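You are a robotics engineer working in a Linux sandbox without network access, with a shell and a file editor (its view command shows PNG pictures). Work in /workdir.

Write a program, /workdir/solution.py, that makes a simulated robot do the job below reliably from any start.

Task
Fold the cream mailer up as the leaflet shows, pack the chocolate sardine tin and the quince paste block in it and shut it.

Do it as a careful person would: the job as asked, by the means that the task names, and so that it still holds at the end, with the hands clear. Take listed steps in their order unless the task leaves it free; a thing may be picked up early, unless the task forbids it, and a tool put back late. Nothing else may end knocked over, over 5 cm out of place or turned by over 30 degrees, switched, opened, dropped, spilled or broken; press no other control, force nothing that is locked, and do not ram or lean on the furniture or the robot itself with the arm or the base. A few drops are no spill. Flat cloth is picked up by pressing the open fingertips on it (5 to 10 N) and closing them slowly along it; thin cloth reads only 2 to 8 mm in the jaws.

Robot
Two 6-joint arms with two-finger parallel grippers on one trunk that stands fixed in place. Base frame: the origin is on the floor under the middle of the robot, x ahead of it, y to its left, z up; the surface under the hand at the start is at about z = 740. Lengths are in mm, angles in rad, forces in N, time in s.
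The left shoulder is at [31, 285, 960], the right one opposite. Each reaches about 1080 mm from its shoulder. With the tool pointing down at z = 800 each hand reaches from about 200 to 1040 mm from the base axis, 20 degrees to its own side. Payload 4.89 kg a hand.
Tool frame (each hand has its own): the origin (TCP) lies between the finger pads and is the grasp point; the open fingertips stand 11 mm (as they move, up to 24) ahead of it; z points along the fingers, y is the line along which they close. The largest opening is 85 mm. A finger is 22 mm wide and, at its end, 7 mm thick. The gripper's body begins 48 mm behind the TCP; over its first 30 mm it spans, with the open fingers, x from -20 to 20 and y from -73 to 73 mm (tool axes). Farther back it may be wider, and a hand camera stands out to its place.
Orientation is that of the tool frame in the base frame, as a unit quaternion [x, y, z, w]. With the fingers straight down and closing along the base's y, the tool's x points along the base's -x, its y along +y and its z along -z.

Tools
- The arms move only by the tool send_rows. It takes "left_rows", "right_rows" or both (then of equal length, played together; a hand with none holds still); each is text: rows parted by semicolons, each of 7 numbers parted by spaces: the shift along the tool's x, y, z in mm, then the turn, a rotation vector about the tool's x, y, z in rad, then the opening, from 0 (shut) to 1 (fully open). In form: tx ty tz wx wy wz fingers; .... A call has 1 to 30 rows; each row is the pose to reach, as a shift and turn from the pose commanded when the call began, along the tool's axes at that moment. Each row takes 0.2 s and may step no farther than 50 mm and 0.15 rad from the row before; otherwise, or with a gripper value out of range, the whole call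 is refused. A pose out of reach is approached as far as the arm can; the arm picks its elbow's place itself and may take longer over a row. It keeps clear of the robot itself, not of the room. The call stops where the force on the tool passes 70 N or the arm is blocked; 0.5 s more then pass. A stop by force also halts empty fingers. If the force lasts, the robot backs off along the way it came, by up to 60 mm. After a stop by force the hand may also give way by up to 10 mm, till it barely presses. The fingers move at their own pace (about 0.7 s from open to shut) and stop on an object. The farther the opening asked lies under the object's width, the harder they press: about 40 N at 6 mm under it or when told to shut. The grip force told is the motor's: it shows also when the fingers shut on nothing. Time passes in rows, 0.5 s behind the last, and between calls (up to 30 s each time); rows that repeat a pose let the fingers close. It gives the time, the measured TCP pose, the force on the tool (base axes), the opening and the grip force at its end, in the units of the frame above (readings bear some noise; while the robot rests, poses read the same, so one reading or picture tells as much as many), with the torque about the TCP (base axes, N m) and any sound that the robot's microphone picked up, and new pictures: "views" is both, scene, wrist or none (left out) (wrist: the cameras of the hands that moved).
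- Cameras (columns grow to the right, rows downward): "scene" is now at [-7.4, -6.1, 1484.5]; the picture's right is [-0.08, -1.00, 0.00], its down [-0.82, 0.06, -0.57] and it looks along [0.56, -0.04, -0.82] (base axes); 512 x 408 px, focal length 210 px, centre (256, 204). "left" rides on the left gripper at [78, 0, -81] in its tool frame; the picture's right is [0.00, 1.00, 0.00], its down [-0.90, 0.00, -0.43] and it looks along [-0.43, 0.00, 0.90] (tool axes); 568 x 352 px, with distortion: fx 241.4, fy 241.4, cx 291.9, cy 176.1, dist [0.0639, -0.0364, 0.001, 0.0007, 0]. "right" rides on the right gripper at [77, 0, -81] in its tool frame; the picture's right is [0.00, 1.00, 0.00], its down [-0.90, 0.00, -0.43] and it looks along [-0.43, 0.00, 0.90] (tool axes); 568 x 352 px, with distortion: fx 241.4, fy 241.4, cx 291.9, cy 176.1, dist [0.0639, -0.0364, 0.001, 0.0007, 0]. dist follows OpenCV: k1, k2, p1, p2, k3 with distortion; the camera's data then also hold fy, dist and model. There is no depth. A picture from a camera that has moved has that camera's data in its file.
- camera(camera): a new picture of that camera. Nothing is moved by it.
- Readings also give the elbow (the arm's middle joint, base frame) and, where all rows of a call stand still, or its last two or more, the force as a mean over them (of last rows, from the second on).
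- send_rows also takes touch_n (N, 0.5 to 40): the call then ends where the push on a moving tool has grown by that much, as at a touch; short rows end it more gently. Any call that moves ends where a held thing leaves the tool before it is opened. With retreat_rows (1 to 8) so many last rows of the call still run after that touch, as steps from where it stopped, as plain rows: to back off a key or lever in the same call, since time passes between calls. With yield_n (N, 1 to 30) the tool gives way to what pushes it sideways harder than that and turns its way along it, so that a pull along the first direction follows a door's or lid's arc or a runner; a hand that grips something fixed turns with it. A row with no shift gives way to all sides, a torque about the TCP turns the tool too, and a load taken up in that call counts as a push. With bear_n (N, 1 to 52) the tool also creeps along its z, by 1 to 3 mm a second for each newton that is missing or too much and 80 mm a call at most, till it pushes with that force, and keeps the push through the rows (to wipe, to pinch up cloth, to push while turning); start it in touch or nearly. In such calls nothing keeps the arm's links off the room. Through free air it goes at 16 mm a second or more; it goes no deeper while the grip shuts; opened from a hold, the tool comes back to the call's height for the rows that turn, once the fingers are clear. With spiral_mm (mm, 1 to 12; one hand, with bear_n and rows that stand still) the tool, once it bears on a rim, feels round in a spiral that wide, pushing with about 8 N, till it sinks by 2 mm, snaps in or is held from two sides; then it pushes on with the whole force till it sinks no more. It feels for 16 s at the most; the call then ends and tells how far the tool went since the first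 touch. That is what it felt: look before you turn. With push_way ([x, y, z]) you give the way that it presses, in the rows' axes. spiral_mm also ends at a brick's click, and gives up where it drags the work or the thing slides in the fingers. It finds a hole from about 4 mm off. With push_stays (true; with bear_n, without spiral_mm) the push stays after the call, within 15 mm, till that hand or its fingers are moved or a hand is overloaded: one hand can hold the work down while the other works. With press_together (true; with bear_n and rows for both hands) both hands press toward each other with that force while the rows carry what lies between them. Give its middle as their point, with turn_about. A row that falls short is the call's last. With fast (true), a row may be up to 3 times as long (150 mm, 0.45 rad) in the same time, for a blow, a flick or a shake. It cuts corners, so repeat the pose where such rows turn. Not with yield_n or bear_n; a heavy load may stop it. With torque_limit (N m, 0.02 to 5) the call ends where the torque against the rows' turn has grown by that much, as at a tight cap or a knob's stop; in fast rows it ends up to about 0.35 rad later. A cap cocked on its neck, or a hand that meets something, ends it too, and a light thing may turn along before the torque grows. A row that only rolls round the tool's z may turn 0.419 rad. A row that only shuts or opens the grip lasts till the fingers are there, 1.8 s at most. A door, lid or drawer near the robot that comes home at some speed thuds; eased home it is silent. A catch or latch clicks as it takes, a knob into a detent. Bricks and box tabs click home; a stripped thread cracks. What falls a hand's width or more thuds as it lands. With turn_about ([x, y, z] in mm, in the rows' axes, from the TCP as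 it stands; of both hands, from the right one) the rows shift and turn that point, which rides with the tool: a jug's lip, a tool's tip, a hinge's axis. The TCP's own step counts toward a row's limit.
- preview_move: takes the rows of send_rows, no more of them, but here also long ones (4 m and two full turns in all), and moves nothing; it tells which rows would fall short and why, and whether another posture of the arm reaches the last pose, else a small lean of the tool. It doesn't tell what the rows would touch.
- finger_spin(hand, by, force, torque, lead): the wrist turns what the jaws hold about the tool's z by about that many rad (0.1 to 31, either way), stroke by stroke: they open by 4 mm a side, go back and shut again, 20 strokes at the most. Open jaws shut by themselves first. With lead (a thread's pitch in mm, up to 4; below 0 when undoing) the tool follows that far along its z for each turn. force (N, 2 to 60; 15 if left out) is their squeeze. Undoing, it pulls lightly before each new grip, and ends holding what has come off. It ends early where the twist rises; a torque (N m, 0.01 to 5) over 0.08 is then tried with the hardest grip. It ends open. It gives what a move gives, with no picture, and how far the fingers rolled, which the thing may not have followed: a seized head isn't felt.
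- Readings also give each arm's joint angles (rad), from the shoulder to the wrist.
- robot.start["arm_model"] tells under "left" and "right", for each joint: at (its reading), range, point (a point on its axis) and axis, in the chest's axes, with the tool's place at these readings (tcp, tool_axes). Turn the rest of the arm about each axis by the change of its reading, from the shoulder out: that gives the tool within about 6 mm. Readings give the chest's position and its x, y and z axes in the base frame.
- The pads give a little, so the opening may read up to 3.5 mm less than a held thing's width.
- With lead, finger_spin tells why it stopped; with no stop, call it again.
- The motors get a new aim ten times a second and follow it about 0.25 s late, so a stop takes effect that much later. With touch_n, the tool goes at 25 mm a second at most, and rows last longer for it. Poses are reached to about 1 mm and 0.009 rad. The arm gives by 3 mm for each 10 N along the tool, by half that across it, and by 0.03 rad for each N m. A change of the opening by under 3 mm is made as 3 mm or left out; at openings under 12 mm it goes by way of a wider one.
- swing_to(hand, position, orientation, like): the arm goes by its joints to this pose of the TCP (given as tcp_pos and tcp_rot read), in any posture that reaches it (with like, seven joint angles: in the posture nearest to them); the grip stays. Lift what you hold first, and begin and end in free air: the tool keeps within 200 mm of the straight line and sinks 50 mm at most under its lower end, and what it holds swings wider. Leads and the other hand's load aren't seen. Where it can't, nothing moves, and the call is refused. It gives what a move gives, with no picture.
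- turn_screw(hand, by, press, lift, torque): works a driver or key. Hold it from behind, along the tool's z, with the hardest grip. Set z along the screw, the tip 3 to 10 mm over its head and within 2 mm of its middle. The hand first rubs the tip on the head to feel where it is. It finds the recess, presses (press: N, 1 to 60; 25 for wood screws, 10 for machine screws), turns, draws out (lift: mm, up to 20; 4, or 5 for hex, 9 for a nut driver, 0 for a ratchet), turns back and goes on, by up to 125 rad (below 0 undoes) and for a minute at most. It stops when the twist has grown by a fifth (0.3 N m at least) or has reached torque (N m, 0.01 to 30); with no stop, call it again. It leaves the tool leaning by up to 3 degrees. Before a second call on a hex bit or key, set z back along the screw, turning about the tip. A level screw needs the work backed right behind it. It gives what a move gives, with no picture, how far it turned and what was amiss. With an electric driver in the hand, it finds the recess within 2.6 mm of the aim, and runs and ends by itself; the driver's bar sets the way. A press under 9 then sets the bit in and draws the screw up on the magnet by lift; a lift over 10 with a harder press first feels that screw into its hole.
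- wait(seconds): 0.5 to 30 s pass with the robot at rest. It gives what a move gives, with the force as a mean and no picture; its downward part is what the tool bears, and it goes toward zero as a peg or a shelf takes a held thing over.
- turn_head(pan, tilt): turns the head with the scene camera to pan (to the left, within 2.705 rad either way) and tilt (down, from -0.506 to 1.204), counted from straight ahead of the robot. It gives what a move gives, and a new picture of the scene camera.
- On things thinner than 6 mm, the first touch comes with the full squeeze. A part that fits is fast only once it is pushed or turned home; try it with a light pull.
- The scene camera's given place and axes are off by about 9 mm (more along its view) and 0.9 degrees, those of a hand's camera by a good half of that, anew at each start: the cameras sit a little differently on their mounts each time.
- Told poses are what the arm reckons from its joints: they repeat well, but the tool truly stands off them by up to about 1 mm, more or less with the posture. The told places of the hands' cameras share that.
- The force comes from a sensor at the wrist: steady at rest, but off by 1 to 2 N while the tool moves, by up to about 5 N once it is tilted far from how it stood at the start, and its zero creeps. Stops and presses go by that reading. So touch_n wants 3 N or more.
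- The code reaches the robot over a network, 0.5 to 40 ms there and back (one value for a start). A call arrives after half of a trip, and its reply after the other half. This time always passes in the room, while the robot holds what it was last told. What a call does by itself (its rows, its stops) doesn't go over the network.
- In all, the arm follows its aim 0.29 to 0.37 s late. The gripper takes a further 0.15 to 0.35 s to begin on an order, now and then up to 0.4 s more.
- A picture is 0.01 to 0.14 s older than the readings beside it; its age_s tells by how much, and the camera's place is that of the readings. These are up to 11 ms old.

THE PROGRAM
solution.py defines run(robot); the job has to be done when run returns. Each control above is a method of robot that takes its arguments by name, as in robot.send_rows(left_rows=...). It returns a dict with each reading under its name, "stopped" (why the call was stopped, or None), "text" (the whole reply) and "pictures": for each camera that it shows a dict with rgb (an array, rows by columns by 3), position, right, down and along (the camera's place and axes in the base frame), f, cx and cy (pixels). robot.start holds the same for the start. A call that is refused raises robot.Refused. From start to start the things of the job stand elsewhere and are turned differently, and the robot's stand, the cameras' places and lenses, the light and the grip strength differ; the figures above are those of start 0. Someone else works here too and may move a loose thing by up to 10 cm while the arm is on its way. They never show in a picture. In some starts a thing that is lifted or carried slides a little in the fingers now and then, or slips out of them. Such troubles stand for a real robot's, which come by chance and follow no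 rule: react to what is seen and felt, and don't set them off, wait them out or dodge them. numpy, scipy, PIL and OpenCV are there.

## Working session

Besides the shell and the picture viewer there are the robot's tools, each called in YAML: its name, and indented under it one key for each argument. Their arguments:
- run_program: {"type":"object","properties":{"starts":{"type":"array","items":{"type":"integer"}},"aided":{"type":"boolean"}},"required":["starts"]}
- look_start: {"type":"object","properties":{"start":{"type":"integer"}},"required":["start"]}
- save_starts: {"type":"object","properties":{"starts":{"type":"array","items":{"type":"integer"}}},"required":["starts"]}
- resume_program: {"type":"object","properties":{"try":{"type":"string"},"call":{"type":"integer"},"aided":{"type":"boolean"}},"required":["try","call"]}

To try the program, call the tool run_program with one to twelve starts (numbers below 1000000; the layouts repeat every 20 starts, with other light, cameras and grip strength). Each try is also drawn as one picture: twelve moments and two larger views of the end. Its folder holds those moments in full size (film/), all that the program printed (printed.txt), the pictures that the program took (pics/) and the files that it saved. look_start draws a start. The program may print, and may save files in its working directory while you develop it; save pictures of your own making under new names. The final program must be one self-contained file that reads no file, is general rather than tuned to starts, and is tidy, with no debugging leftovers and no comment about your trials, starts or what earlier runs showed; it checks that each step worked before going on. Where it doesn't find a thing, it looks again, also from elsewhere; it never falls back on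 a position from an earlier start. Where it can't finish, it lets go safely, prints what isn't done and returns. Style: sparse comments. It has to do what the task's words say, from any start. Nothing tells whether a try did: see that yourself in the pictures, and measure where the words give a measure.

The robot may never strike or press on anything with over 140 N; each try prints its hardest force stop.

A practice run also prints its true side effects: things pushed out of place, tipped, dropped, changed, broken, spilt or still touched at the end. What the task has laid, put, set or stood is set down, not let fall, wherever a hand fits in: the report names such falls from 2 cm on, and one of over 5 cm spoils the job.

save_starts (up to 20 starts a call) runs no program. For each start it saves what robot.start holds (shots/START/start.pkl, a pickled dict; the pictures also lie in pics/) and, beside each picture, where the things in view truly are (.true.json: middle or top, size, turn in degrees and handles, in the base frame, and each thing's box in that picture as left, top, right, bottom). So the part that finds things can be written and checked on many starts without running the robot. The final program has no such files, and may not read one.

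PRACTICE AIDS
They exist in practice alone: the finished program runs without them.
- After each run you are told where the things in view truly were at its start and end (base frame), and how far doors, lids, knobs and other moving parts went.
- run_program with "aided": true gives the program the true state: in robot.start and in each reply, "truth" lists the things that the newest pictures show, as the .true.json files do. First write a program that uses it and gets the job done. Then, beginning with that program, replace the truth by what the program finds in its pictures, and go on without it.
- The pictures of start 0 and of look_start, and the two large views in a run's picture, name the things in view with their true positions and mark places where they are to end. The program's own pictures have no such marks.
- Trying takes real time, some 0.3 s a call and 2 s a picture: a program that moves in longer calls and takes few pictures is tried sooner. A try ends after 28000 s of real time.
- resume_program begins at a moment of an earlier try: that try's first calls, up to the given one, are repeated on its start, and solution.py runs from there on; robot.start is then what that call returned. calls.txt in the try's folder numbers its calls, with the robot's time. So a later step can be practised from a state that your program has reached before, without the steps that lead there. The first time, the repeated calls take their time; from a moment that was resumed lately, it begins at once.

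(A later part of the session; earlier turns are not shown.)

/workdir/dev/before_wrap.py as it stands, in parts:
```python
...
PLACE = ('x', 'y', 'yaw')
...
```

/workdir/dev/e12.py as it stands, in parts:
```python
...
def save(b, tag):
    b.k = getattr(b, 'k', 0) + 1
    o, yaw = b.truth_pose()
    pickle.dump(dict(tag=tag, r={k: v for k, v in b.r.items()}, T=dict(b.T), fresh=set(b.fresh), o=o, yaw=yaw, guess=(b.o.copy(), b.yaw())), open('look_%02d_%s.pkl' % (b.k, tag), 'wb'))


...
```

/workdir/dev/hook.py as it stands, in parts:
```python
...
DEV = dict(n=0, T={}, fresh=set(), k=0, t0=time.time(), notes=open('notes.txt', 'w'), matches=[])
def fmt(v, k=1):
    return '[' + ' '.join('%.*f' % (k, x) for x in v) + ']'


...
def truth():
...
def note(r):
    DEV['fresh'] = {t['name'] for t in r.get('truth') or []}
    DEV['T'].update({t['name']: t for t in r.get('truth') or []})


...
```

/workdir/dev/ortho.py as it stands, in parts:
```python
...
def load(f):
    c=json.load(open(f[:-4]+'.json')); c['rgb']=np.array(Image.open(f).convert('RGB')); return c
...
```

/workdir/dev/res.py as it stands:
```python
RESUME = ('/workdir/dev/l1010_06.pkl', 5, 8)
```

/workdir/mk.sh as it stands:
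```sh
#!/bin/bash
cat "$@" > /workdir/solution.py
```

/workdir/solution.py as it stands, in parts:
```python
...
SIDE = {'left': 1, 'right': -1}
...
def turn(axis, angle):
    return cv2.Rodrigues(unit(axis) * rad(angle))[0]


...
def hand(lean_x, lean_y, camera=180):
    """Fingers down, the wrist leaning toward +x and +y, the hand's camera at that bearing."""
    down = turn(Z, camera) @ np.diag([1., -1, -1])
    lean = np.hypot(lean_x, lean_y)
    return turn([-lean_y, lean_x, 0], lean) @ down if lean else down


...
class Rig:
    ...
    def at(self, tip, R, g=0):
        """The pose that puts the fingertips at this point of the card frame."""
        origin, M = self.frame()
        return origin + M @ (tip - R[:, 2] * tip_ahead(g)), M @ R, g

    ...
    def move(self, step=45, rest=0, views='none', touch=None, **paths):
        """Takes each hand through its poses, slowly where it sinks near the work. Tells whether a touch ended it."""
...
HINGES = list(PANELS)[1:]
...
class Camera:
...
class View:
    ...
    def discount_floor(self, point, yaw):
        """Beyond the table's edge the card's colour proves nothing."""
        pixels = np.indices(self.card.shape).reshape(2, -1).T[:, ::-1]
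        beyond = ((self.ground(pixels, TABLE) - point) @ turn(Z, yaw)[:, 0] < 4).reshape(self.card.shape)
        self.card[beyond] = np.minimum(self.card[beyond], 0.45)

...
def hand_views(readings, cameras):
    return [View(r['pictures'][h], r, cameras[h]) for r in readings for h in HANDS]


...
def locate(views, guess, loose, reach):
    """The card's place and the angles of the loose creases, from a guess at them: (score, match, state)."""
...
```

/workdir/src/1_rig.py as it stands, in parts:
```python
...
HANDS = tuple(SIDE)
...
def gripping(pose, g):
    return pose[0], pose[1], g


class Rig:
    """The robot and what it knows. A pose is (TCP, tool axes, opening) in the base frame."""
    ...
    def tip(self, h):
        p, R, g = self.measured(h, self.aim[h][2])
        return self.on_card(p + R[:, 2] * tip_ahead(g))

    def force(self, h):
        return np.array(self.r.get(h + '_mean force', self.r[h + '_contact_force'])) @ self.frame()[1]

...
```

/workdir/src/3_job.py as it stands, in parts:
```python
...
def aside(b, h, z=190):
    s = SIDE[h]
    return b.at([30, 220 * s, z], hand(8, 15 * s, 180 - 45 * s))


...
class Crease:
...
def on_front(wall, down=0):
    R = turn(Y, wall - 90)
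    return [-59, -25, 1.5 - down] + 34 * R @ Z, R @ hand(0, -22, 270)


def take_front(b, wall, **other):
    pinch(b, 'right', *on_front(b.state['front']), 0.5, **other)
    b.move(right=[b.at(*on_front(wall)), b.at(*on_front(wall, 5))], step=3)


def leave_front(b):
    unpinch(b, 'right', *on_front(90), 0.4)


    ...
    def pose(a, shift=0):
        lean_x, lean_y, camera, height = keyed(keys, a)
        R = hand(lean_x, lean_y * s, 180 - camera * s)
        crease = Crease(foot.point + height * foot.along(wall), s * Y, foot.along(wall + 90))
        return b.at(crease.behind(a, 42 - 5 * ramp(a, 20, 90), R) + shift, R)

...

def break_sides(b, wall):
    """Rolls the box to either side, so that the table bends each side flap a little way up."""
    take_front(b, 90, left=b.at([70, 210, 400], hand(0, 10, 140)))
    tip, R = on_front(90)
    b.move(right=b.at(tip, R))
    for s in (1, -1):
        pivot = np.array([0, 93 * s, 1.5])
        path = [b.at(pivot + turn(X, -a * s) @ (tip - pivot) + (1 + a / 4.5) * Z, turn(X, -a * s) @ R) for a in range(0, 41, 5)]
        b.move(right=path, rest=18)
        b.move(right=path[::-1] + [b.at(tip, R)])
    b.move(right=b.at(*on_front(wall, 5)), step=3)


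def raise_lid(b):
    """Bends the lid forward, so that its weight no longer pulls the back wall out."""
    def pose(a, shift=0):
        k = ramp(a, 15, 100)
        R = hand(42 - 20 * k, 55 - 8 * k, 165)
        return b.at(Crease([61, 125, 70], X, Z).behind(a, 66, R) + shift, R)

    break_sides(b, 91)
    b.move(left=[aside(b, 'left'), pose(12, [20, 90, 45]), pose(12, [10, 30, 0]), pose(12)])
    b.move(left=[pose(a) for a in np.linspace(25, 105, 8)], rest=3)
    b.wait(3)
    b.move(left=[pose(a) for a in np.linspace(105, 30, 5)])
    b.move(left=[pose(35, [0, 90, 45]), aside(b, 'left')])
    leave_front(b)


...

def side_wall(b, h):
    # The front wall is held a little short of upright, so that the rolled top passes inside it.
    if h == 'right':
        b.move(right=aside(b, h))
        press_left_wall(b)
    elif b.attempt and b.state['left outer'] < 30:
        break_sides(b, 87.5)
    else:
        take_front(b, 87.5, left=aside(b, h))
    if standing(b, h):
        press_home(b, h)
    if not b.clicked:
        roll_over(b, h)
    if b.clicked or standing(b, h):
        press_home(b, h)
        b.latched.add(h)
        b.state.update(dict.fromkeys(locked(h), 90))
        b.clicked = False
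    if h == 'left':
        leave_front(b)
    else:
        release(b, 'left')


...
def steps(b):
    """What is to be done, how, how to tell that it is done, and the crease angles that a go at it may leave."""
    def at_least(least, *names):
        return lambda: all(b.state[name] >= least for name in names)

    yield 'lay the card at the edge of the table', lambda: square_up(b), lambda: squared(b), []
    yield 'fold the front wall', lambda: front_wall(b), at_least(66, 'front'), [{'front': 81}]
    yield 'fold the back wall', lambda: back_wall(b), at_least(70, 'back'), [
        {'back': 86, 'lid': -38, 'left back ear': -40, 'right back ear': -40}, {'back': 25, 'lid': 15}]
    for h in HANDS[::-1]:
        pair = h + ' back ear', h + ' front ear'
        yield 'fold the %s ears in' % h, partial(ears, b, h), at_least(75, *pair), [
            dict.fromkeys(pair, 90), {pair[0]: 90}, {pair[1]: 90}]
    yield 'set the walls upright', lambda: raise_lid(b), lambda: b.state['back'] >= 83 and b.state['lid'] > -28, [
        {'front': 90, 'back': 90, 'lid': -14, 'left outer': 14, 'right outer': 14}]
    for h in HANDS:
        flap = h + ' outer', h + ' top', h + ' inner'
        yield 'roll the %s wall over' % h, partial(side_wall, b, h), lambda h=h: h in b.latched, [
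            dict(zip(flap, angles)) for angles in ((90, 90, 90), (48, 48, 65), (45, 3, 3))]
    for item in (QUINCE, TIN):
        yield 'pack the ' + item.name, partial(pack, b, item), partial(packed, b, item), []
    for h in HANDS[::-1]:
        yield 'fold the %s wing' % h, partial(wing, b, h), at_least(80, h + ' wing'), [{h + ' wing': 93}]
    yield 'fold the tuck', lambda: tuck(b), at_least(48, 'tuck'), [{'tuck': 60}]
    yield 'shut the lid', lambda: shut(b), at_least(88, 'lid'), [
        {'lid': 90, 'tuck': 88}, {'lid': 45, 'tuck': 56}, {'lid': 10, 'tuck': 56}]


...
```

View /workdir/dev/ends.png

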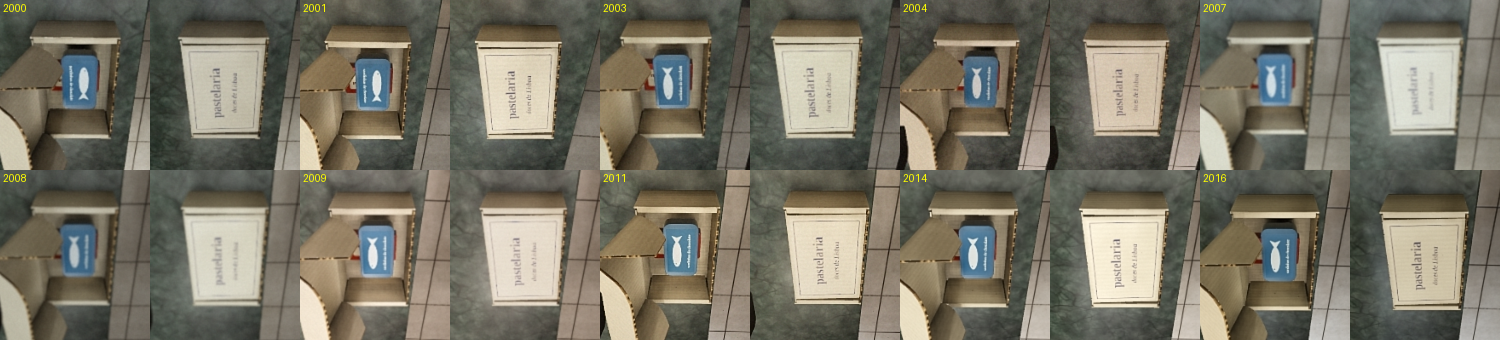

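View /workdir/dev/retry.png

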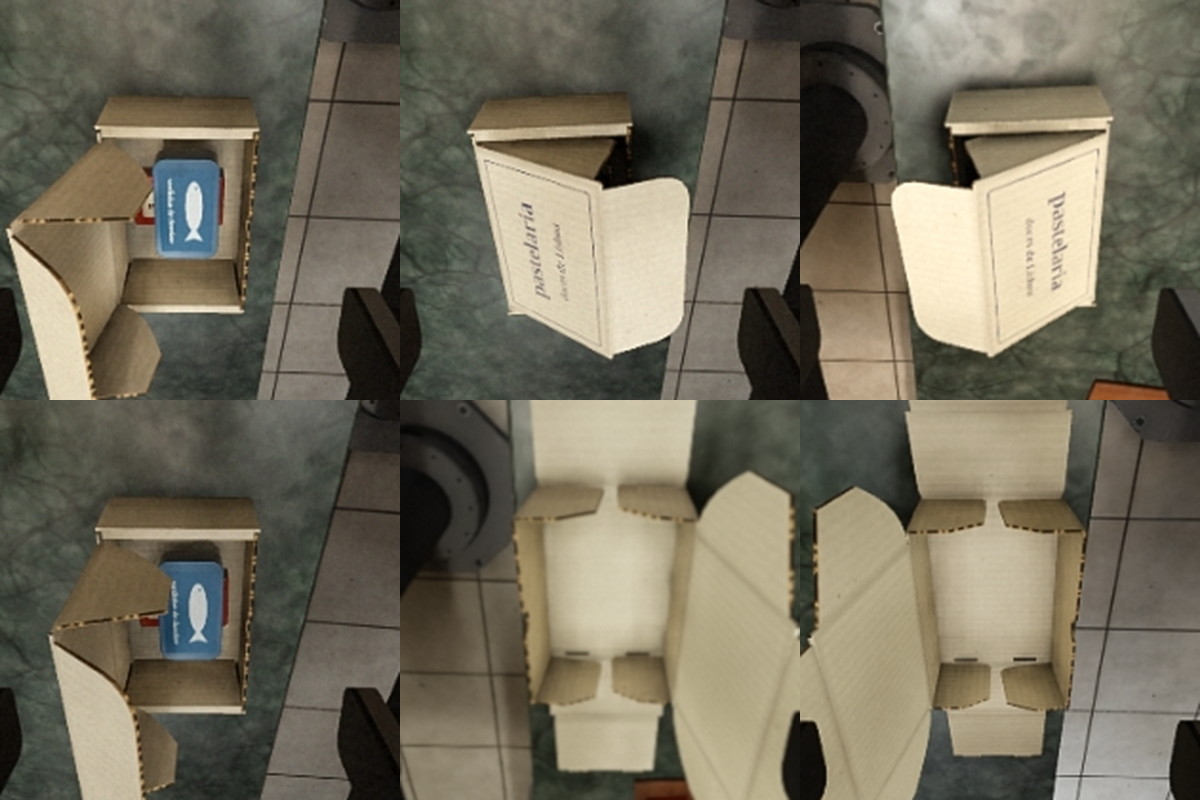

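```bash
cd /workdir && echo "UNTIL = None" > dev/res.py; ./mk.sh src/*.py dev/res.py dev/hook.py
```

```text
(no output)
```

run_program:
  starts: [2016,2001]
  aided: true

```text
start 2016: the program ran to its end; ended at 621 s after 249 calls; force stops 0; side effects: none; picture: runs/073_start2016/film.png
truly, at the start (base frame, mm): cream mailer middle [489.0, 164.0, 741.0], turned -102.0 degrees; chocolate sardine tin middle [605.0, -160.0, 758.0], turned -88.0 degrees; cream mailer inside top [493.0, 163.0, 743.0], turned -102.0 degrees; quince paste block middle [512.0, -169.0, 758.0], turned -81.0 degrees; cream mailer left back ear middle [603.0, 258.0, 741.0], turned to 0.0 degrees (shut 90.0, open 0.0); cream mailer left lid wing middle [693.0, 230.0, 741.0], turned to 0.0 degrees (shut 90.0, open 0.0); cream mailer left wall top middle [524.0, 326.0, 741.0], turned to 0.0 degrees (shut 90.0, open 0.0); cream mailer left outer wall middle [516.0, 289.0, 741.0], turned to -0.0 degrees (shut 90.0, open 0.0); cream mailer left inner wall middle [531.0, 362.0, 741.0], turned to 0.0 degrees (shut 90.0, open 0.0); order board middle [558.0, -165.0, 744.0], turned -84.0 degrees; cream mailer back wall middle [581.0, 144.0, 741.0], turned to -0.0 degrees (shut 90.0, open 0.0); cream mailer lid middle [670.0, 125.0, 741.0], turned to -0.0 degrees (shut 90.0, open 0.0); leaflet middle [918.0, 238.0, 873.0], turned -90.0 degrees; cream mailer left front ear middle [423.0, 297.0, 741.0], turned to -0.0 degrees (shut 90.0, open 0.0); cream mailer tuck flap middle [757.0, 107.0, 741.0], turned to -0.0 degrees (shut 90.0, open 0.0); cream mailer front wall middle [398.0, 183.0, 741.0], turned to 0.0 degrees (shut 90.0, open 0.0)
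truly, at the end (base frame, mm): cream mailer right wall top middle [407.0, 111.0, 810.0], turned to 93.0 degrees (shut 90.0, open 0.0); cream mailer left wall top middle [409.0, 292.0, 810.0], turned to 92.2 degrees (shut 90.0, open 0.0); cream mailer right lid wing middle [408.0, 121.0, 782.0], turned to 93.1 degrees (shut 90.0, open 0.0); cream mailer left lid wing middle [410.0, 282.0, 783.0], turned to 92.8 degrees (shut 90.0, open 0.0); cream mailer right outer wall middle [407.0, 108.0, 776.0], turned to 89.6 degrees (shut 90.0, open 0.0); cream mailer left outer wall middle [409.0, 295.0, 776.0], turned to 89.6 degrees (shut 90.0, open 0.0); cream mailer right inner wall middle [407.0, 115.0, 776.0], turned to 86.4 degrees (shut 90.0, open 0.0); cream mailer lid middle [408.0, 202.0, 808.0], turned to 91.2 degrees (shut 90.0, open 0.0); cream mailer left inner wall middle [409.0, 288.0, 776.0], turned to 87.2 degrees (shut 90.0, open 0.0); cream mailer front wall middle [348.0, 202.0, 776.0], turned to 89.3 degrees (shut 90.0, open 0.0); cream mailer tuck flap middle [351.0, 202.0, 775.0], turned to 88.4 degrees (shut 90.0, open 0.0); cream mailer back wall middle [466.0, 201.0, 776.0], turned to 91.1 degrees (shut 90.0, open 0.0); order board middle [559.0, -165.0, 744.0], turned -84.0 degrees
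truly, parts that move: cream mailer left back ear turns from 90 (shut) to 0 (open) degrees: 0 at the start, -73.3 to 152.1 on the way, 89.5 at the end; cream mailer left lid wing turns from 90 (shut) to 0 (open) degrees: 0 at the start, 0 to 159.3 on the way, 92.8 at the end; cream mailer left wall top turns from 90 (shut) to 0 (open) degrees: 0 at the start, 0 to 99 on the way, 92.2 at the end; cream mailer left outer wall turns from 90 (shut) to 0 (open) degrees: -0 at the start, -0 to 90.4 on the way, 89.6 at the end; cream mailer left inner wall turns from 90 (shut) to 0 (open) degrees: 0 at the start, 0 to 110.2 on the way, 87.2 at the end; cream mailer back wall turns from 90 (shut) to 0 (open) degrees: -0 at the start, -0 to 159.7 on the way, 91.1 at the end; cream mailer lid turns from 90 (shut) to 0 (open) degrees: -0 at the start, -70.7 to 91.2 on the way, 91.2 at the end; cream mailer left front ear turns from 90 (shut) to 0 (open) degrees: -0 at the start, -9.1 to 159.2 on the way, 89.6 at the end
L1 #3 11s survey [489 164 -12] edge 334/-0.5 m[0.75]  err[0.2 0.2 -0.2]
L15 #249 621s shut-lid m[0.61] lid=92 tuck=74 err[-0.5 0.4 0.1]tuck-14
real 1233

start 2001: the program ran to its end; ended at 600 s after 243 calls; force stops 0; side effects: none; picture: runs/073_start2001/film.png
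truly, at the start (base frame, mm): cream mailer middle [444.0, 214.0, 741.0], turned -87.0 degrees; chocolate sardine tin middle [583.0, -130.0, 758.0], turned -12.0 degrees; cream mailer inside top [448.0, 214.0, 743.0], turned -87.0 degrees; quince paste block middle [571.0, -223.0, 758.0], turned -5.0 degrees; cream mailer left back ear middle [530.0, 335.0, 741.0], turned to 0.0 degrees (shut 90.0, open 0.0); cream mailer back wall middle [538.0, 219.0, 741.0], turned to -0.0 degrees (shut 90.0, open 0.0); cream mailer left lid wing middle [623.0, 332.0, 741.0], turned to 0.0 degrees (shut 90.0, open 0.0); order board middle [577.0, -177.0, 744.0], turned -8.0 degrees; cream mailer lid middle [629.0, 224.0, 741.0], turned to -0.0 degrees (shut 90.0, open 0.0); cream mailer left outer wall middle [437.0, 342.0, 741.0], turned to -0.0 degrees (shut 90.0, open 0.0); cream mailer left wall top middle [435.0, 379.0, 741.0], turned to 0.0 degrees (shut 90.0, open 0.0); cream mailer tuck flap middle [717.0, 229.0, 741.0], turned to -0.0 degrees (shut 90.0, open 0.0); cream mailer left inner wall middle [433.0, 417.0, 741.0], turned to 0.0 degrees (shut 90.0, open 0.0); cream mailer right back ear middle [543.0, 103.0, 741.0], turned to 0.0 degrees (shut 90.0, open 0.0); cream mailer right lid wing middle [635.0, 117.0, 741.0], turned to 0.0 degrees (shut 90.0, open 0.0); cream mailer left front ear middle [346.0, 325.0, 741.0], turned to -0.0 degrees (shut 90.0, open 0.0)
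truly, at the end (base frame, mm): cream mailer right wall top middle [394.0, 121.0, 810.0], turned to 93.2 degrees (shut 90.0, open 0.0); cream mailer left wall top middle [390.0, 302.0, 810.0], turned to 93.7 degrees (shut 90.0, open 0.0); cream mailer right lid wing middle [395.0, 130.0, 782.0], turned to 92.2 degrees (shut 90.0, open 0.0); cream mailer left lid wing middle [391.0, 292.0, 783.0], turned to 93.3 degrees (shut 90.0, open 0.0); cream mailer right outer wall middle [395.0, 118.0, 776.0], turned to 89.6 degrees (shut 90.0, open 0.0); cream mailer left outer wall middle [390.0, 305.0, 776.0], turned to 89.6 degrees (shut 90.0, open 0.0); cream mailer right inner wall middle [394.0, 125.0, 776.0], turned to 86.2 degrees (shut 90.0, open 0.0); cream mailer lid middle [392.0, 211.0, 808.0], turned to 91.2 degrees (shut 90.0, open 0.0); cream mailer left inner wall middle [390.0, 298.0, 776.0], turned to 85.7 degrees (shut 90.0, open 0.0); cream mailer front wall middle [333.0, 210.0, 776.0], turned to 89.3 degrees (shut 90.0, open 0.0); cream mailer tuck flap middle [336.0, 210.0, 775.0], turned to 88.4 degrees (shut 90.0, open 0.0); cream mailer back wall middle [450.0, 213.0, 776.0], turned to 91.1 degrees (shut 90.0, open 0.0); order board middle [577.0, -177.0, 744.0], turned -8.0 degrees
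truly, parts that move: cream mailer left back ear turns from 90 (shut) to 0 (open) degrees: 0 at the start, -73.4 to 151.8 on the way, 89.5 at the end; cream mailer back wall turns from 90 (shut) to 0 (open) degrees: -0 at the start, -0 to 159.8 on the way, 91.1 at the end; cream mailer left lid wing turns from 90 (shut) to 0 (open) degrees: 0 at the start, 0 to 160.2 on the way, 93.3 at the end; cream mailer lid turns from 90 (shut) to 0 (open) degrees: -0 at the start, -70.2 to 91.2 on the way, 91.2 at the end; cream mailer left outer wall turns from 90 (shut) to 0 (open) degrees: -0 at the start, -0 to 90.4 on the way, 89.6 at the end; cream mailer left wall top turns from 90 (shut) to 0 (open) degrees: 0 at the start, 0 to 99.3 on the way, 93.7 at the end; cream mailer tuck flap turns from 90 (shut) to 0 (open) degrees: -0 at the start, -0.3 to 113.7 on the way, 88.4 at the end; cream mailer left inner wall turns from 90 (shut) to 0 (open) degrees: 0 at the start, 0 to 110.5 on the way, 85.7 at the end
L1 #3 11s survey [444 214 3] edge 283/0.0 m[0.77]  err[0.2 -0.1 0.2]
real 1221
```

```bash
cd /workdir && cat runs/072_start2016/pics/136_left.json | head -c 700; echo; grep -n wait runs/072_start2016/calls.txt | tr '\n' ';'; echo; sed -n '108,145p' runs/072_start2016/calls.txt | awk '{printf "%s:%s ",$1,$2}'; echo; grep -E "raise_lid|^L[78] " runs/073_start2016/notes.txt | cut -c1-110;  awk '/^L7 /,/^L8 /' runs/073_start2016/notes.txt | head -9 | cut -c1-140; python3 - <<'E'
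from PIL import Image
fs=['136_left','137_left','137_right','163_left']
W=Image.new('RGB',(1136,704))
for k,f in enumerate(fs):
    W.paste(Image.open('/workdir/runs/072_start2016/pics/%s.png'%f).convert('RGB'),((k%2)*568,(k//2)*352))
W.save('/workdir/dev/retry.png')
E
```

```text
{"position": [397.9, 425.0, 1121.2], "right": [0.9994, 0.0345, -0.0043], "down": [0.031, -0.8338, 0.5512], "along": [0.0155, -0.551, -0.8343], "f": 241.4, "cx": 291.9, "cy": 176.1, "fy": 241.4, "dist": [0.0639, -0.0364, 0.001, 0.0007, 0], "model": "radial", "age_s": 0.019}
27:27 63.9 s wait;51:51 125.5 s wait;63:63 165.3 s wait;68:68 181.2 s wait;78:78 218.3 s wait;83:83 233.2 s wait;100:100 286.7 s wait;226:226 572.5 s wait;237:237 600.0 s wait;250:250 629.8 s wait;262:262 657.5 s wait;271:271 682.4 s wait;
108:306.3 109:310.2 110:313.9 111:317.8 112:320.1 113:321.2 114:322.7 115:324.2 116:325.8 117:327.3 118:328.9 119:330.4 120:331.9 121:334.3 122:335.4 123:336.5 124:337.6 125:339.8 126:340.9 127:342.4 128:343.4 129:346.9 130:354.8 131:358.4 132:360.1 133:360.9 134:367.0 135:370.1 136:376.2 137:378.9 138:380.0 139:384.3 140:388.0 141:391.9 142:394.7 143:395.6 144:396.7 145:398.2 
#102 281s raise_lid:935 L[128.4 124.4 72.3] w0 F[2 3 1] M[0.1 0.6 0.1] t0 front=91 lo=13 ro=14
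#103 284s raise_lid:936 L[55.7 124.7 137.3] w0 F[3 2 0] M[-0.1 0.6 0.3] t2 front=92 back=92 lid=-0 lwing=9 lo=
#104 288s raise_lid:937  M[-0.1 0.6 0.3] t1 front=92 back=92 lid=-0 lwing=9 lo=13 ro=14
#105 290s raise_lid:938 L[124.5 124.8 91.1] w0 F[2 3 2] M[-0.1 0.6 0.3] t0 front=91 back=92 lid=-13 lo=13 ro=1
#106 293s raise_lid:939 L[29.9 220.3 190.0] w0 F[1 0 0] M[-0.1 0.6 0.3] t0 front=91 back=92 lid=-13 lo=13 ro=1
L7 #109 298s set-walls-upright m[0.73] back=93 lid=-15 lo=14 ro=15 err[0.6 0.6 -0.4]
L8 #139 355s roll-left-wall m[0.73]  err[-1.0 -0.2 -0.3]
L7 #109 298s set-walls-upright m[0.73] back=93 lid=-15 lo=14 ro=15 err[0.6 0.6 -0.4]
#110 302s approach:628 L[29.9 220.6 190.5] w0 F[1 0 0] R[-74.6 -56.0 110.5] w43 F[1 0 0] M[-0.6 -0.6 0.4] t0 
#111 306s pinch:664 R[-63.9 -25.1 34.8] w3 F[1 -1 0] M[-0.4 -0.6 0.2] t0 
#112 307s take_front:686 R[-60.0 -24.9 34.8] w3 F[-1 -3 9] M[0.4 -0.6 0.4] t0 front=87
#113 311s roll_over:966 L[0.2 221.9 12.4] w0 F[1 1 1] M[0.4 -0.6 0.4] t0 front=87 f87.4 b90.4
#114 315s roll_over:968 L[0.3 123.1 80.5] w62 F[1 1 1] M[0.4 -0.6 0.0] t0 front=87 lo=88 lt=6 li=5 f87.4 b90.1
#115 318s roll_over:970 L[0.1 68.3 65.1] w64 F[0 2 2] M[0.4 -1.8 -0.3] t0 front=87 lo=90 lt=66 li=12 f87.4 b90.1
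#116 321s roll_over:978 L[0.0 69.9 33.9] w49 F[0 -0 2] M[0.4 -1.2 -0.1] t0 front=87 lo=90 lt=99 li=33 f87.4 b90.1 | stopped in row 8 (left h
#117 322s roll_over:978 L[-0.1 70.8 32.7] w49 F[1 -1 2] R[-60.2 -25.0 33.7] w3 F[-0 0 7] M[0.4 -1.2 -0.1] t0 front=87 lo=90 lt=99 li=34 f87.
```

View /workdir/dev/retry.png

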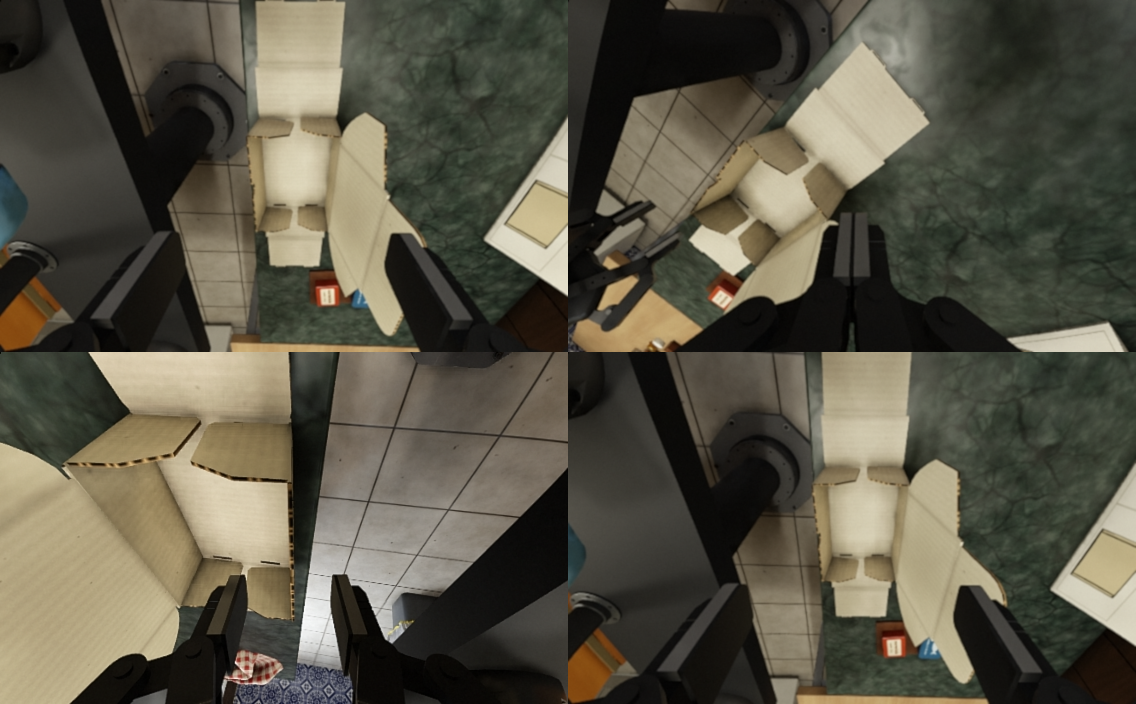

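```bash
cd /workdir && cat > dev/e30.py <<'E'


def run(robot):
    b = Rig(robot)
    note(b.r)
    b.state = {**b.state, **truth()}
    b.aim = {h: gripping(b.aim[h], 0) for h in HANDS}
    print({k: round(float(v), 1) for k, v in b.state.items() if k in PLACE or 'left' in k})
    for h in HANDS:
        print(h, fmt(b.tip(h)), fmt(b.force(h)), b.r[h + '_opening'], b.r[h + '_grip_force'])
E
./mk.sh src/*.py dev/res.py dev/hook.py dev/e30.py; grep -n "def gripper\|def sdf\|FINGER\|def finger" -A14 dev/geo.py | head -50
```

```text
(no output)
```

resume_program:
  try: "072_start2016"
  call: 109
  aided: true

```text
start 2016: the program ran to its end; ended at 310 s after 0 calls; force stops 0; side effects: parcel front is still touched; picture: runs/074_start2016/film.png
truly, at the start (base frame, mm): cream mailer middle [489.0, 164.0, 741.0], turned -102.0 degrees; chocolate sardine tin middle [605.0, -160.0, 758.0], turned -88.0 degrees; cream mailer inside top [493.0, 163.0, 743.0], turned -102.0 degrees; quince paste block middle [512.0, -169.0, 758.0], turned -81.0 degrees; cream mailer left back ear middle [603.0, 258.0, 741.0], turned to 0.0 degrees (shut 90.0, open 0.0); cream mailer left lid wing middle [693.0, 230.0, 741.0], turned to 0.0 degrees (shut 90.0, open 0.0); cream mailer left wall top middle [524.0, 326.0, 741.0], turned to 0.0 degrees (shut 90.0, open 0.0); cream mailer left outer wall middle [516.0, 289.0, 741.0], turned to -0.0 degrees (shut 90.0, open 0.0); cream mailer left inner wall middle [531.0, 362.0, 741.0], turned to 0.0 degrees (shut 90.0, open 0.0); order board middle [558.0, -165.0, 744.0], turned -84.0 degrees; cream mailer back wall middle [581.0, 144.0, 741.0], turned to -0.0 degrees (shut 90.0, open 0.0); cream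 mailer lid middle [670.0, 125.0, 741.0], turned to -0.0 degrees (shut 90.0, open 0.0); leaflet middle [918.0, 238.0, 873.0], turned -90.0 degrees; cream mailer left front ear middle [423.0, 297.0, 741.0], turned to -0.0 degrees (shut 90.0, open 0.0); cream mailer tuck flap middle [757.0, 107.0, 741.0], turned to -0.0 degrees (shut 90.0, open 0.0); cream mailer front wall middle [398.0, 183.0, 741.0], turned to 0.0 degrees (shut 90.0, open 0.0)
truly, at the end (base frame, mm): cream mailer middle [416.0, 189.0, 742.0], turned -88.0 degrees; chocolate sardine tin middle [605.0, -160.0, 758.0], turned -88.0 degrees; cream mailer inside top [420.0, 189.0, 743.0], turned -88.0 degrees; quince paste block middle [512.0, -169.0, 758.0], turned -81.0 degrees; cream mailer front wall middle [356.0, 187.0, 776.0], turned to 87.2 degrees (shut 90.0, open 0.0); cream mailer left inner wall middle [410.0, 392.0, 743.0], turned to 0.9 degrees (shut 90.0, open 0.0); cream mailer right front ear middle [385.0, 97.0, 776.0], turned to 88.7 degrees (shut 90.0, open 0.0); cream mailer left wall top middle [411.0, 355.0, 742.0], turned to 0.8 degrees (shut 90.0, open 0.0); cream mailer right back ear middle [452.0, 100.0, 775.0], turned to 90.3 degrees (shut 90.0, open 0.0); cream mailer left outer wall middle [412.0, 317.0, 742.0], turned to 0.2 degrees (shut 90.0, open 0.0); cream mailer right outer wall middle [420.0, 62.0, 749.0], turned to 12.6 degrees (shut 90.0, open 0.0); cream mailer back wall middle [475.0, 191.0, 776.0], turned to 89.8 degrees (shut 90.0, open 0.0); cream mailer left front ear middle [379.0, 277.0, 776.0], turned to 91.8 degrees (shut 90.0, open 0.0); cream mailer left back ear middle [446.0, 281.0, 775.0], turned to 86.5 degrees (shut 90.0, open 0.0); cream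 mailer right wall top middle [421.0, 25.0, 757.0], turned to 0.2 degrees (shut 90.0, open 0.0); cream mailer lid middle [491.0, 191.0, 866.0], turned to -15.8 degrees (shut 90.0, open 0.0)
truly, parts that move: cream mailer left back ear turns from 90 (shut) to 0 (open) degrees: 0 at the start, -72 to 151 on the way, 86.5 at the end; cream mailer left lid wing turns from 90 (shut) to 0 (open) degrees: 0 at the start, 0 to 11.4 on the way, 1.3 at the end; cream mailer left wall top turns from 90 (shut) to 0 (open) degrees: 0 at the start, 0 to 4 on the way, 0.8 at the end; cream mailer left outer wall turns from 90 (shut) to 0 (open) degrees: -0 at the start, -0 to 11.5 on the way, 0.2 at the end; cream mailer left inner wall turns from 90 (shut) to 0 (open) degrees: 0 at the start, 0 to 0.9 on the way, 0.9 at the end; cream mailer back wall turns from 90 (shut) to 0 (open) degrees: -0 at the start, -0 to 159.3 on the way, 89.8 at the end; cream mailer lid turns from 90 (shut) to 0 (open) degrees: -0 at the start, -69.3 to 42.6 on the way, -15.8 at the end; cream mailer left front ear turns from 90 (shut) to 0 (open) degrees: -0 at the start, -9 to 159.4 on the way, 91.8 at the end
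{'left front ear': 91.8, 'left back ear': 86.5, 'left wing': 0.0, 'left outer': 0.2, 'left top': 0.8, 'left inner': 0.9, 'x': 416.0, 'y': 189.0, 'yaw': 1.9}
left [0.1 222.4 12.7] [0.6 0.9 0.7] 0.0 28.6
right [-60.5 -23.9 35.1] [-0.9 -1.6 10.7] 2.9 33.6
```

```bash
cd /workdir && for r in 072_start2016 073_start2016 072_start2000; do n=$(grep -n wait runs/$r/calls.txt | sed -n 7p | cut -d: -f1); sed -n "$((n-15)),${n}p" runs/$r/calls.txt | awk '{printf "%s:%.1f ",$1,$2-p; p=$2}'; echo; done; grep -E "break_sides" runs/073_start2016/notes.txt runs/073_start2001/notes.txt | cut -d: -f2- | cut -c1-125; echo; grep -h "break_sides" runs/0{58,60,61}_*/notes.txt | grep -E " 11[0-9]\.[0-9]\]" | sed -E 's/.*(F\[.*\]) M.*(t[0-9]+) .*(lo=[0-9]+).*/\2 \3/' | tr '\n' ';'
```

```text
85:236.8 86:1.5 87:1.1 88:2.3 89:8.7 90:4.0 91:1.7 92:0.9 93:6.1 94:3.0 95:6.1 96:2.7 97:1.1 98:4.3 99:2.9 100:3.5 
89:239.1 90:1.5 91:1.1 92:2.3 93:7.9 94:3.6 95:1.7 96:0.9 97:6.0 98:3.1 99:6.1 100:2.7 101:1.1 102:4.3 103:2.9 104:3.5 
82:230.8 83:1.6 84:1.1 85:2.2 86:9.4 87:4.0 88:1.6 89:0.8 90:6.1 91:3.0 92:6.0 93:2.7 94:1.0 95:4.3 96:2.8 97:3.5 
#96 258s break_sides:918 R[-58.8 -24.8 35.3] w3 F[0 -1 0] M[0.1 -0.4 0.1] t0 front=90
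#97 264s break_sides:922 R[-58.8 24.5 113.5] w3 F[-0 0 -0] M[0.7 21.8 0.0] t40 front=90 lo=31 lt=5
#98 267s break_sides:923 R[-58.5 -24.9 35.9] w3 F[1 -1 2] M[0.7 -0.0 0.0] t0 front=90 lo=14 lt=5
#99 273s break_sides:922 R[-58.7 -62.7 81.3] w3 F[2 1 2] M[0.7 -21.4 0.1] t40 front=90 lo=13 lt=5 ro=32 rt=4
#100 276s break_sides:923 R[-59.0 -24.9 36.5] w3 F[1 -0 4] M[0.1 0.2 0.0] t0 front=90 lo=13 lt=5 ro=14
#101 277s break_sides:924 R[-58.3 -24.7 36.3] w3 F[-1 -2 13] M[0.1 0.6 0.1] t0 front=91 lo=13 lt=5 ro=14
#89 248s break_sides:918 R[-57.8 -24.6 35.0] w3 F[-0 2 -1] M[0.8 0.3 0.1] t0 front=90
#90 254s break_sides:922 R[-58.4 25.3 113.2] w3 F[-1 -2 1] M[0.6 22.3 -0.3] t40 front=90 lo=32 lt=4
#91 257s break_sides:923 R[-58.4 -24.3 35.6] w3 F[-1 2 -1] M[-0.0 1.3 0.3] t0 front=90 lo=14 lt=4
#92 263s break_sides:922 R[-58.7 -61.8 81.0] w3 F[-2 4 -4] M[0.8 -20.5 0.2] t40 front=90 lo=14 lt=4 ro=32 rt=4
#93 265s break_sides:923 R[-58.7 -24.3 35.9] w3 F[-1 0 4] M[0.2 1.1 -0.1] t0 front=90 lo=14 lt=4 ro=14
#94 266s break_sides:924 R[-57.8 -24.4 36.0] w3 F[-3 1 13] M[0.6 1.1 -0.1] t0 front=91 lo=14 lt=4 ro=14

t40 lo=31;t40 lo=32;t40 lo=31;t40 lo=33;t40 lo=32;t40 lo=30;t40 lo=32;t39 lo=30;t40 lo=32;t40 lo=32;t40 lo=32;t40 lo=31;t39 lo=31;t40 lo=31;t40 lo=32;t40 lo=32;t40 lo=32;
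```

```bash
cd /workdir && cat >> dev/e30.py <<'E'
    print(DEV['T']['cream mailer'])
E
./mk.sh src/*.py dev/res.py dev/hook.py dev/e30.py
```

```text
(no output)
```

resume_program:
  try: "072_start2016"
  call: 93
  aided: true

```text
start 2016: the program ran to its end; ended at 263 s after 0 calls; force stops 0; side effects: parcel front is still touched; picture: runs/075_start2016/film.png
truly, at the start (base frame, mm): cream mailer middle [489.0, 164.0, 741.0], turned -102.0 degrees; chocolate sardine tin middle [605.0, -160.0, 758.0], turned -88.0 degrees; cream mailer inside top [493.0, 163.0, 743.0], turned -102.0 degrees; quince paste block middle [512.0, -169.0, 758.0], turned -81.0 degrees; cream mailer left back ear middle [603.0, 258.0, 741.0], turned to 0.0 degrees (shut 90.0, open 0.0); cream mailer left lid wing middle [693.0, 230.0, 741.0], turned to 0.0 degrees (shut 90.0, open 0.0); cream mailer left wall top middle [524.0, 326.0, 741.0], turned to 0.0 degrees (shut 90.0, open 0.0); cream mailer left outer wall middle [516.0, 289.0, 741.0], turned to -0.0 degrees (shut 90.0, open 0.0); cream mailer left inner wall middle [531.0, 362.0, 741.0], turned to 0.0 degrees (shut 90.0, open 0.0); order board middle [558.0, -165.0, 744.0], turned -84.0 degrees; cream mailer back wall middle [581.0, 144.0, 741.0], turned to -0.0 degrees (shut 90.0, open 0.0); cream mailer lid middle [670.0, 125.0, 741.0], turned to -0.0 degrees (shut 90.0, open 0.0); leaflet middle [918.0, 238.0, 873.0], turned -90.0 degrees; cream mailer left front ear middle [423.0, 297.0, 741.0], turned to -0.0 degrees (shut 90.0, open 0.0); cream mailer tuck flap middle [757.0, 107.0, 741.0], turned to -0.0 degrees (shut 90.0, open 0.0); cream mailer front wall middle [398.0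, 183.0, 741.0], turned to 0.0 degrees (shut 90.0, open 0.0)
truly, at the end (base frame, mm): cream mailer middle [413.0, 214.0, 785.0], turned -89.0 degrees; chocolate sardine tin middle [605.0, -160.0, 758.0], turned -88.0 degrees; cream mailer inside top [417.0, 214.0, 786.0], turned -89.0 degrees; quince paste block middle [512.0, -169.0, 758.0], turned -81.0 degrees; cream mailer front wall middle [354.0, 225.0, 822.0], turned to 85.3 degrees (shut 90.0, open 0.0); cream mailer right front ear middle [382.0, 140.0, 850.0], turned to 89.1 degrees (shut 90.0, open 0.0); cream mailer left front ear middle [378.0, 309.0, 792.0], turned to 91.9 degrees (shut 90.0, open 0.0); cream mailer right back ear middle [462.0, 142.0, 848.0], turned to 90.6 degrees (shut 90.0, open 0.0); cream mailer back wall middle [485.0, 224.0, 811.0], turned to 72.0 degrees (shut 90.0, open 0.0); cream mailer right outer wall middle [416.0, 93.0, 827.0], turned to 0.2 degrees (shut 90.0, open 0.0); cream mailer left back ear middle [458.0, 313.0, 790.0], turned to 86.6 degrees (shut 90.0, open 0.0); cream mailer left outer wall middle [410.0, 336.0, 751.0], turned to 11.5 degrees (shut 90.0, open 0.0); cream mailer right wall top middle [416.0, 57.0, 839.0], turned to -0.4 degrees (shut 90.0, open 0.0); cream mailer lid middle [547.0, 245.0, 868.0], turned to -37.6 degrees (shut 90.0, open 0.0); cream mailer left wall top middle [410.0, 374.0, 746.0], turned to 4.0 degrees (shut 90.0, open 0.0); cream mailer right lid wing middle [550.0, 143.0, 903.0], turned to -0.0 degrees (shut 90.0, open 0.0)
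truly, parts that move: cream mailer left back ear turns from 90 (shut) to 0 (open) degrees: 0 at the start, -72 to 151 on the way, 86.6 at the end; cream mailer left lid wing turns from 90 (shut) to 0 (open) degrees: 0 at the start, 0 to 4.8 on the way, 1.3 at the end; cream mailer left wall top turns from 90 (shut) to 0 (open) degrees: 0 at the start, 0 to 4 on the way, 4 at the end; cream mailer left outer wall turns from 90 (shut) to 0 (open) degrees: -0 at the start, -0 to 11.5 on the way, 11.5 at the end; cream mailer left inner wall turns from 90 (shut) to 0 (open) degrees: 0 at the start, 0 to 0 on the way, 0 at the end; cream mailer back wall turns from 90 (shut) to 0 (open) degrees: -0 at the start, -0 to 159.3 on the way, 72 at the end; cream mailer lid turns from 90 (shut) to 0 (open) degrees: -0 at the start, -69.3 to 42.6 on the way, -37.6 at the end; cream mailer left front ear turns from 90 (shut) to 0 (open) degrees: -0 at the start, -9 to 159.4 on the way, 91.9 at the end
{'left front ear': 91.9, 'left back ear': 86.6, 'left wing': 0.0, 'left outer': 11.5, 'left top': 4.0, 'left inner': 0.0, 'x': 413.0, 'y': 213.8, 'yaw': 0.9}
left [68.4 192.3 400.1] [0.2 0.0 0.1] 0.0 30.2
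right [-59.4 5.2 113.6] [-0.4 0.2 -0.7] 3.2 33.5
{'name': 'cream mailer', 'centre': [413.0, 214.0, 785.0], 'size': [186.0, 118.0, 3.0], 'yaw': -89.0, 'tilt': 19, 'foot_top_z': [749.0, 821.0]}
```

```bash
cd /workdir && python3 - <<'E'
def rep(f,pairs):
    s=open(f).read()
    for a,b in pairs:
        assert s.count(a)==1,a
        s=s.replace(a,b)
    open(f,'w').write(s)
s=open('src/3_job.py').read()
old=s[s.index("def break_sides"):s.index("def raise_lid")]
new='''def lying(b):
    """The sides whose flaps leave no room for a finger under them."""
    return [h for h in HANDS if b.state[h + ' outer'] < 11]


def break_sides(b):
    """Rolls the box to either side, so that the table bends each side flap a little way up."""
    take_front(b, 90, left=b.at([70, 210, 400], hand(0, 10, 140)))
    tip, R = on_front(90)
    b.move(right=b.at(tip, R))
    for s in map(SIDE.get, lying(b)):
        pivot = np.array([0, 93 * s, 1.5])
        path = [b.at(pivot + turn(X, -a * s) @ (tip - pivot) + (1 + a / 4.5) * Z, turn(X, -a * s) @ R) for a in range(0, 41, 5)]
        b.move(right=path, rest=18)
        b.move(right=path[::-1] + [b.at(tip, R)])
    leave_front(b)


'''
rep('src/3_job.py',[(old,new),
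("""    break_sides(b, 91)
    b.move(left=[aside(b, 'left'), pose(12, [20, 90, 45])""","""    take_front(b, 91, left=aside(b, 'left'))
    b.move(left=[pose(12, [20, 90, 45])"""),
("""def side_wall(b, h):
    # The front wall is held a little short of upright, so that the rolled top passes inside it.
    if h == 'right':""","""def side_wall(b, h):
    if b.state[h + ' outer'] < 9:
        return break_sides(b)
    if h == 'right':"""),
("""    elif b.attempt and b.state['left outer'] < 30:
        break_sides(b, 87.5)
    else:
""","""    else:
        # The front wall is held a little short of upright, so that the rolled top passes inside it.
"""),
("""    yield 'set the walls upright',""","""    yield 'bend the side flaps up', lambda: break_sides(b), lambda: not lying(b), [{'left outer': 14, 'right outer': 14}]
    yield 'set the walls upright',"""),
("""'lid': -14, 'left outer': 14, 'right outer': 14}]""","""'lid': -14}]"""),
])
E
./mk.sh src/*.py; cat > dev/t30.py <<'E'
import sys,pickle,json; sys.path.insert(0,'/workdir')
from solution import *
from PIL import Image
import glob
def cams(d):
    c={h:Camera() for h in ('scene',*HANDS)}
    for h,(m,cr) in d['mounts'].items(): c[h].mount,c[h].cream=m,cr
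    return c
def est(d,r,before,outs):
    views=hand_views([r],cams(d))
    for v in views: v.discount_floor(*d['rig']['edge'])
    loose=[n for n in HINGES if n in ('front','back','lid','left outer','right outer')]
    _,m,s=max((locate(views,{**before,**o},loose,120) for o in outs),key=lambda r:r[0]*r[1])
    return '%.2f L%.1f R%.1f'%(m,s['left outer'],s['right outer'])
up,flat={'left outer':14,'right outer':14},{'left outer':0,'right outer':0}
d=pickle.load(open('runs/073_start2016/look_07.pkl','rb'))
for n in (136,163):
    r=dict(d['r']); r['pictures']=dict(r['pictures'])
    for h in HANDS:
        f='runs/072_start2016/pics/%d_%s'%(n,h)
        p={k:(np.array(v) if isinstance(v,list) else v) for k,v in json.load(open(f+'.json')).items()}; p['rgb']=np.array(Image.open(f+'.png').convert('RGB'))
        r[h+'_tcp_pos']=np.array(r[h+'_tcp_pos'])+p['position']-r['pictures'][h]['position']
        r['pictures'][h]=p
    print(n,est(d,r,d['rig']['state'],(up,flat)))
for f in sorted(glob.glob('runs/06[14]*/look_0[678].pkl')):
    d=pickle.load(open(f,'rb'))
    if d['tag']=='fold-left-ears': print(f[9:-12],'flat:',est(d,d['r'],d['rig']['state'],(up,flat)))
E
python3 dev/t30.py
```

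```text
136 0.73 L1.0 R12.9
163 0.72 L0.8 R12.6
start208 flat: 0.73 L0.1 R-0.1
start217 flat: 0.74 L0.2 R0.1
start219 flat: 0.73 L-0.2 R0.2
start221 flat: 0.74 L0.2 R0.4
start223 flat: 0.73 L0.4 R0.0
start224 flat: 0.74 L0.1 R0.3
start227 flat: 0.74 L-0.1 R0.3
start1018 flat: 0.72 L-0.2 R0.1
start123405 flat: 0.73 L0.3 R-0.1
start46 flat: 0.73 L0.2 R0.2
start50312 flat: 0.74 L0.2 R0.0
start77713 flat: 0.73 L0.3 R0.2
start900015 flat: 0.74 L0.2 R-0.1
```

```bash
cd /workdir && python3 - <<'E'
s=open('src/3_job.py').read()
s=s.replace("b.state[h + ' outer'] < 11]","b.state[h + ' outer'] < 10]").replace("    if b.state[h + ' outer'] < 9:\n","    if h in lying(b):\n")
open('src/3_job.py','w').write(s)
import json,numpy as np
for n in ('014','038','080','101','122','143','176','209','222','235','247','259','274','299','309','329'):
    l,r=(np.array(json.load(open('runs/072_start2001/pics/%s_%s.json'%(n,h)))['position']) for h in ('left','right'))
    print(n,((l+r)/2).round(1)[:2],round(np.degrees(np.arctan2(*(r-l)[:2]*[1,-1])),1),end=' | ')
E
echo; tail -n 48 runs/072_start2001/calls.txt | awk '{printf "%s:%.1f%s ",$1,$2-p,($3=="wait"?"w":""); p=$2}'; echo; awk '/^L14 /,0' runs/073_start2001/notes.txt | cut -c1-150
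```

```text
014 [381.3 213.8] -0.1 | 038 [382.4 214.6] 0.2 | 080 [382.8 214. ] 0.2 | 101 [382.8 214.6] 0.2 | 122 [383.8 214.6] 0.2 | 143 [384.2 214. ] 0.6 | 176 [383.4 214.8] 1.0 | 209 [382.8 214.9] 1.5 | 222 [382.2 215.2] 1.1 | 235 [382.8 215.5] 1.3 | 247 [383.2 215.7] 1.3 | 259 [382.  216.4] 1.2 | 274 [380.2 214.3] 2.0 | 299 [380.3 214.1] 2.0 | 309 [396.2 212.8] 5.2 | 329 [398.2 213.3] 5.4 | 
235:568.2 236:3.3 237:3.8 238:3.5 239:2.1 240:2.6 241:1.7 242:2.5 243:1.4 244:2.6 245:1.0 246:2.1 247:0.8 248:2.5 249:2.2 250:2.9 251:5.5 252:2.6 253:1.5 254:2.2 255:4.5 256:1.6 257:1.7 258:1.4 259:2.7 260:5.4 261:2.7 262:1.5 263:2.0 264:4.1 265:1.7 266:1.6 267:1.5 268:3.2 269:3.9 270:3.5 271:2.9 272:2.7 273:1.6 274:1.9 275:1.4 276:2.5 277:2.2 278:2.9 279:5.5 280:2.6 281:1.5 282:3.1 
L14 #224 552s fold-tuck m[0.69] tuck=60 err[-1.5 -0.1 0.0]
#225 555s approach:628 L[-5.1 157.8 140.1] w0 F[0 0 0] M[1.8 0.3 0.0] t0 li=86
#226 557s press:637 L[-5.0 97.3 82.9] w0 F[-0 0 0] M[1.8 0.3 0.0] t0 li=86
#227 559s press:640 L[-4.9 97.6 69.2] w0 F[-3 -0 13] M[1.8 0.3 0.0] t0 li=86
#228 560s press:644 L[-4.1 98.4 68.5] w0 F[-4 1 30] M[1.8 0.3 0.0] t0 li=86
#229 563s lower_lid:1181 R[123.9 -20.3 133.1] w0 F[-2 2 -3] M[1.8 0.3 0.0] t0 li=86
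#230 567s lower_lid:1182 R[-19.1 -20.4 117.3] w0 F[1 2 -0] M[1.8 0.4 0.1] t0 lid=63 li=86
#231 571s lower_lid:1183  M[1.8 0.4 0.1] t0 lid=63 li=86
#232 573s lower_lid:1184 R[41.9 -20.4 240.4] w0 F[-2 2 -2] M[1.6 0.3 -0.3] t0 lid=33 li=86
#233 575s tuck_in:1211 R[30.7 -15.4 172.8] w60 F[-4 2 -4] M[1.6 0.3 -0.3] t0 lid=33 li=86
#234 577s tuck_in:1212 R[-20.3 -15.3 147.4] w60 F[-1 2 -2] M[1.6 0.3 -0.3] t0 lid=39 li=86
#235 579s tuck_in:1213 R[-19.7 -15.3 129.0] w39 F[-2 2 3] M[1.8 0.1 -0.6] t0 lid=49 tuck=102 li=86
#236 580s tuck_in:1215 R[-15.8 -15.6 129.8] w33 F[-3 0 3] M[1.8 0.1 -0.6] t0 lid=48 tuck=111 li=86
#237 583s tuck_in:1216 R[-32.9 -15.5 96.9] w33 F[-1 2 3] M[2.0 0.3 -0.1] t0 lid=69 tuck=111 li=86
#238 585s tuck_in:1217 R[-39.4 -15.3 98.9] w40 F[-1 1 -0] M[2.0 0.3 -0.1] t0 lid=75 tuck=102 li=86
#239 588s shut:1233 R[-41.9 -15.3 75.5] w40 F[-1 2 5] M[2.0 0.3 -0.1] t0 lid=91 tuck=88 li=86
#240 593s shut:1234  M[1.8 0.1 -0.6] t0 lid=91 tuck=88 li=86
#241 596s shut:1235 R[29.4 -220.0 189.8] w0 F[-1 2 -2] M[1.8 0.3 -0.5] t0 lid=91 tuck=88 li=86
#242 598s release:658 L[-4.8 128.8 179.0] w0 F[-0 -0 0] M[2.1 0.1 -0.4] t0 lid=91 tuck=88 li=86
#243 600s look:584 L[-9.5 140.4 300.5] w85 F[-0 -0 1] R[-10.6 -140.4 299.8] w85 F[-1 1 -1] M[2.1 0.1 -0.4] t0 lid=91 tuck=88 li=86
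L15 #243 600s shut-lid m[0.65] lid=91 tuck=88 err[-0.6 -0.3 0.3]
```

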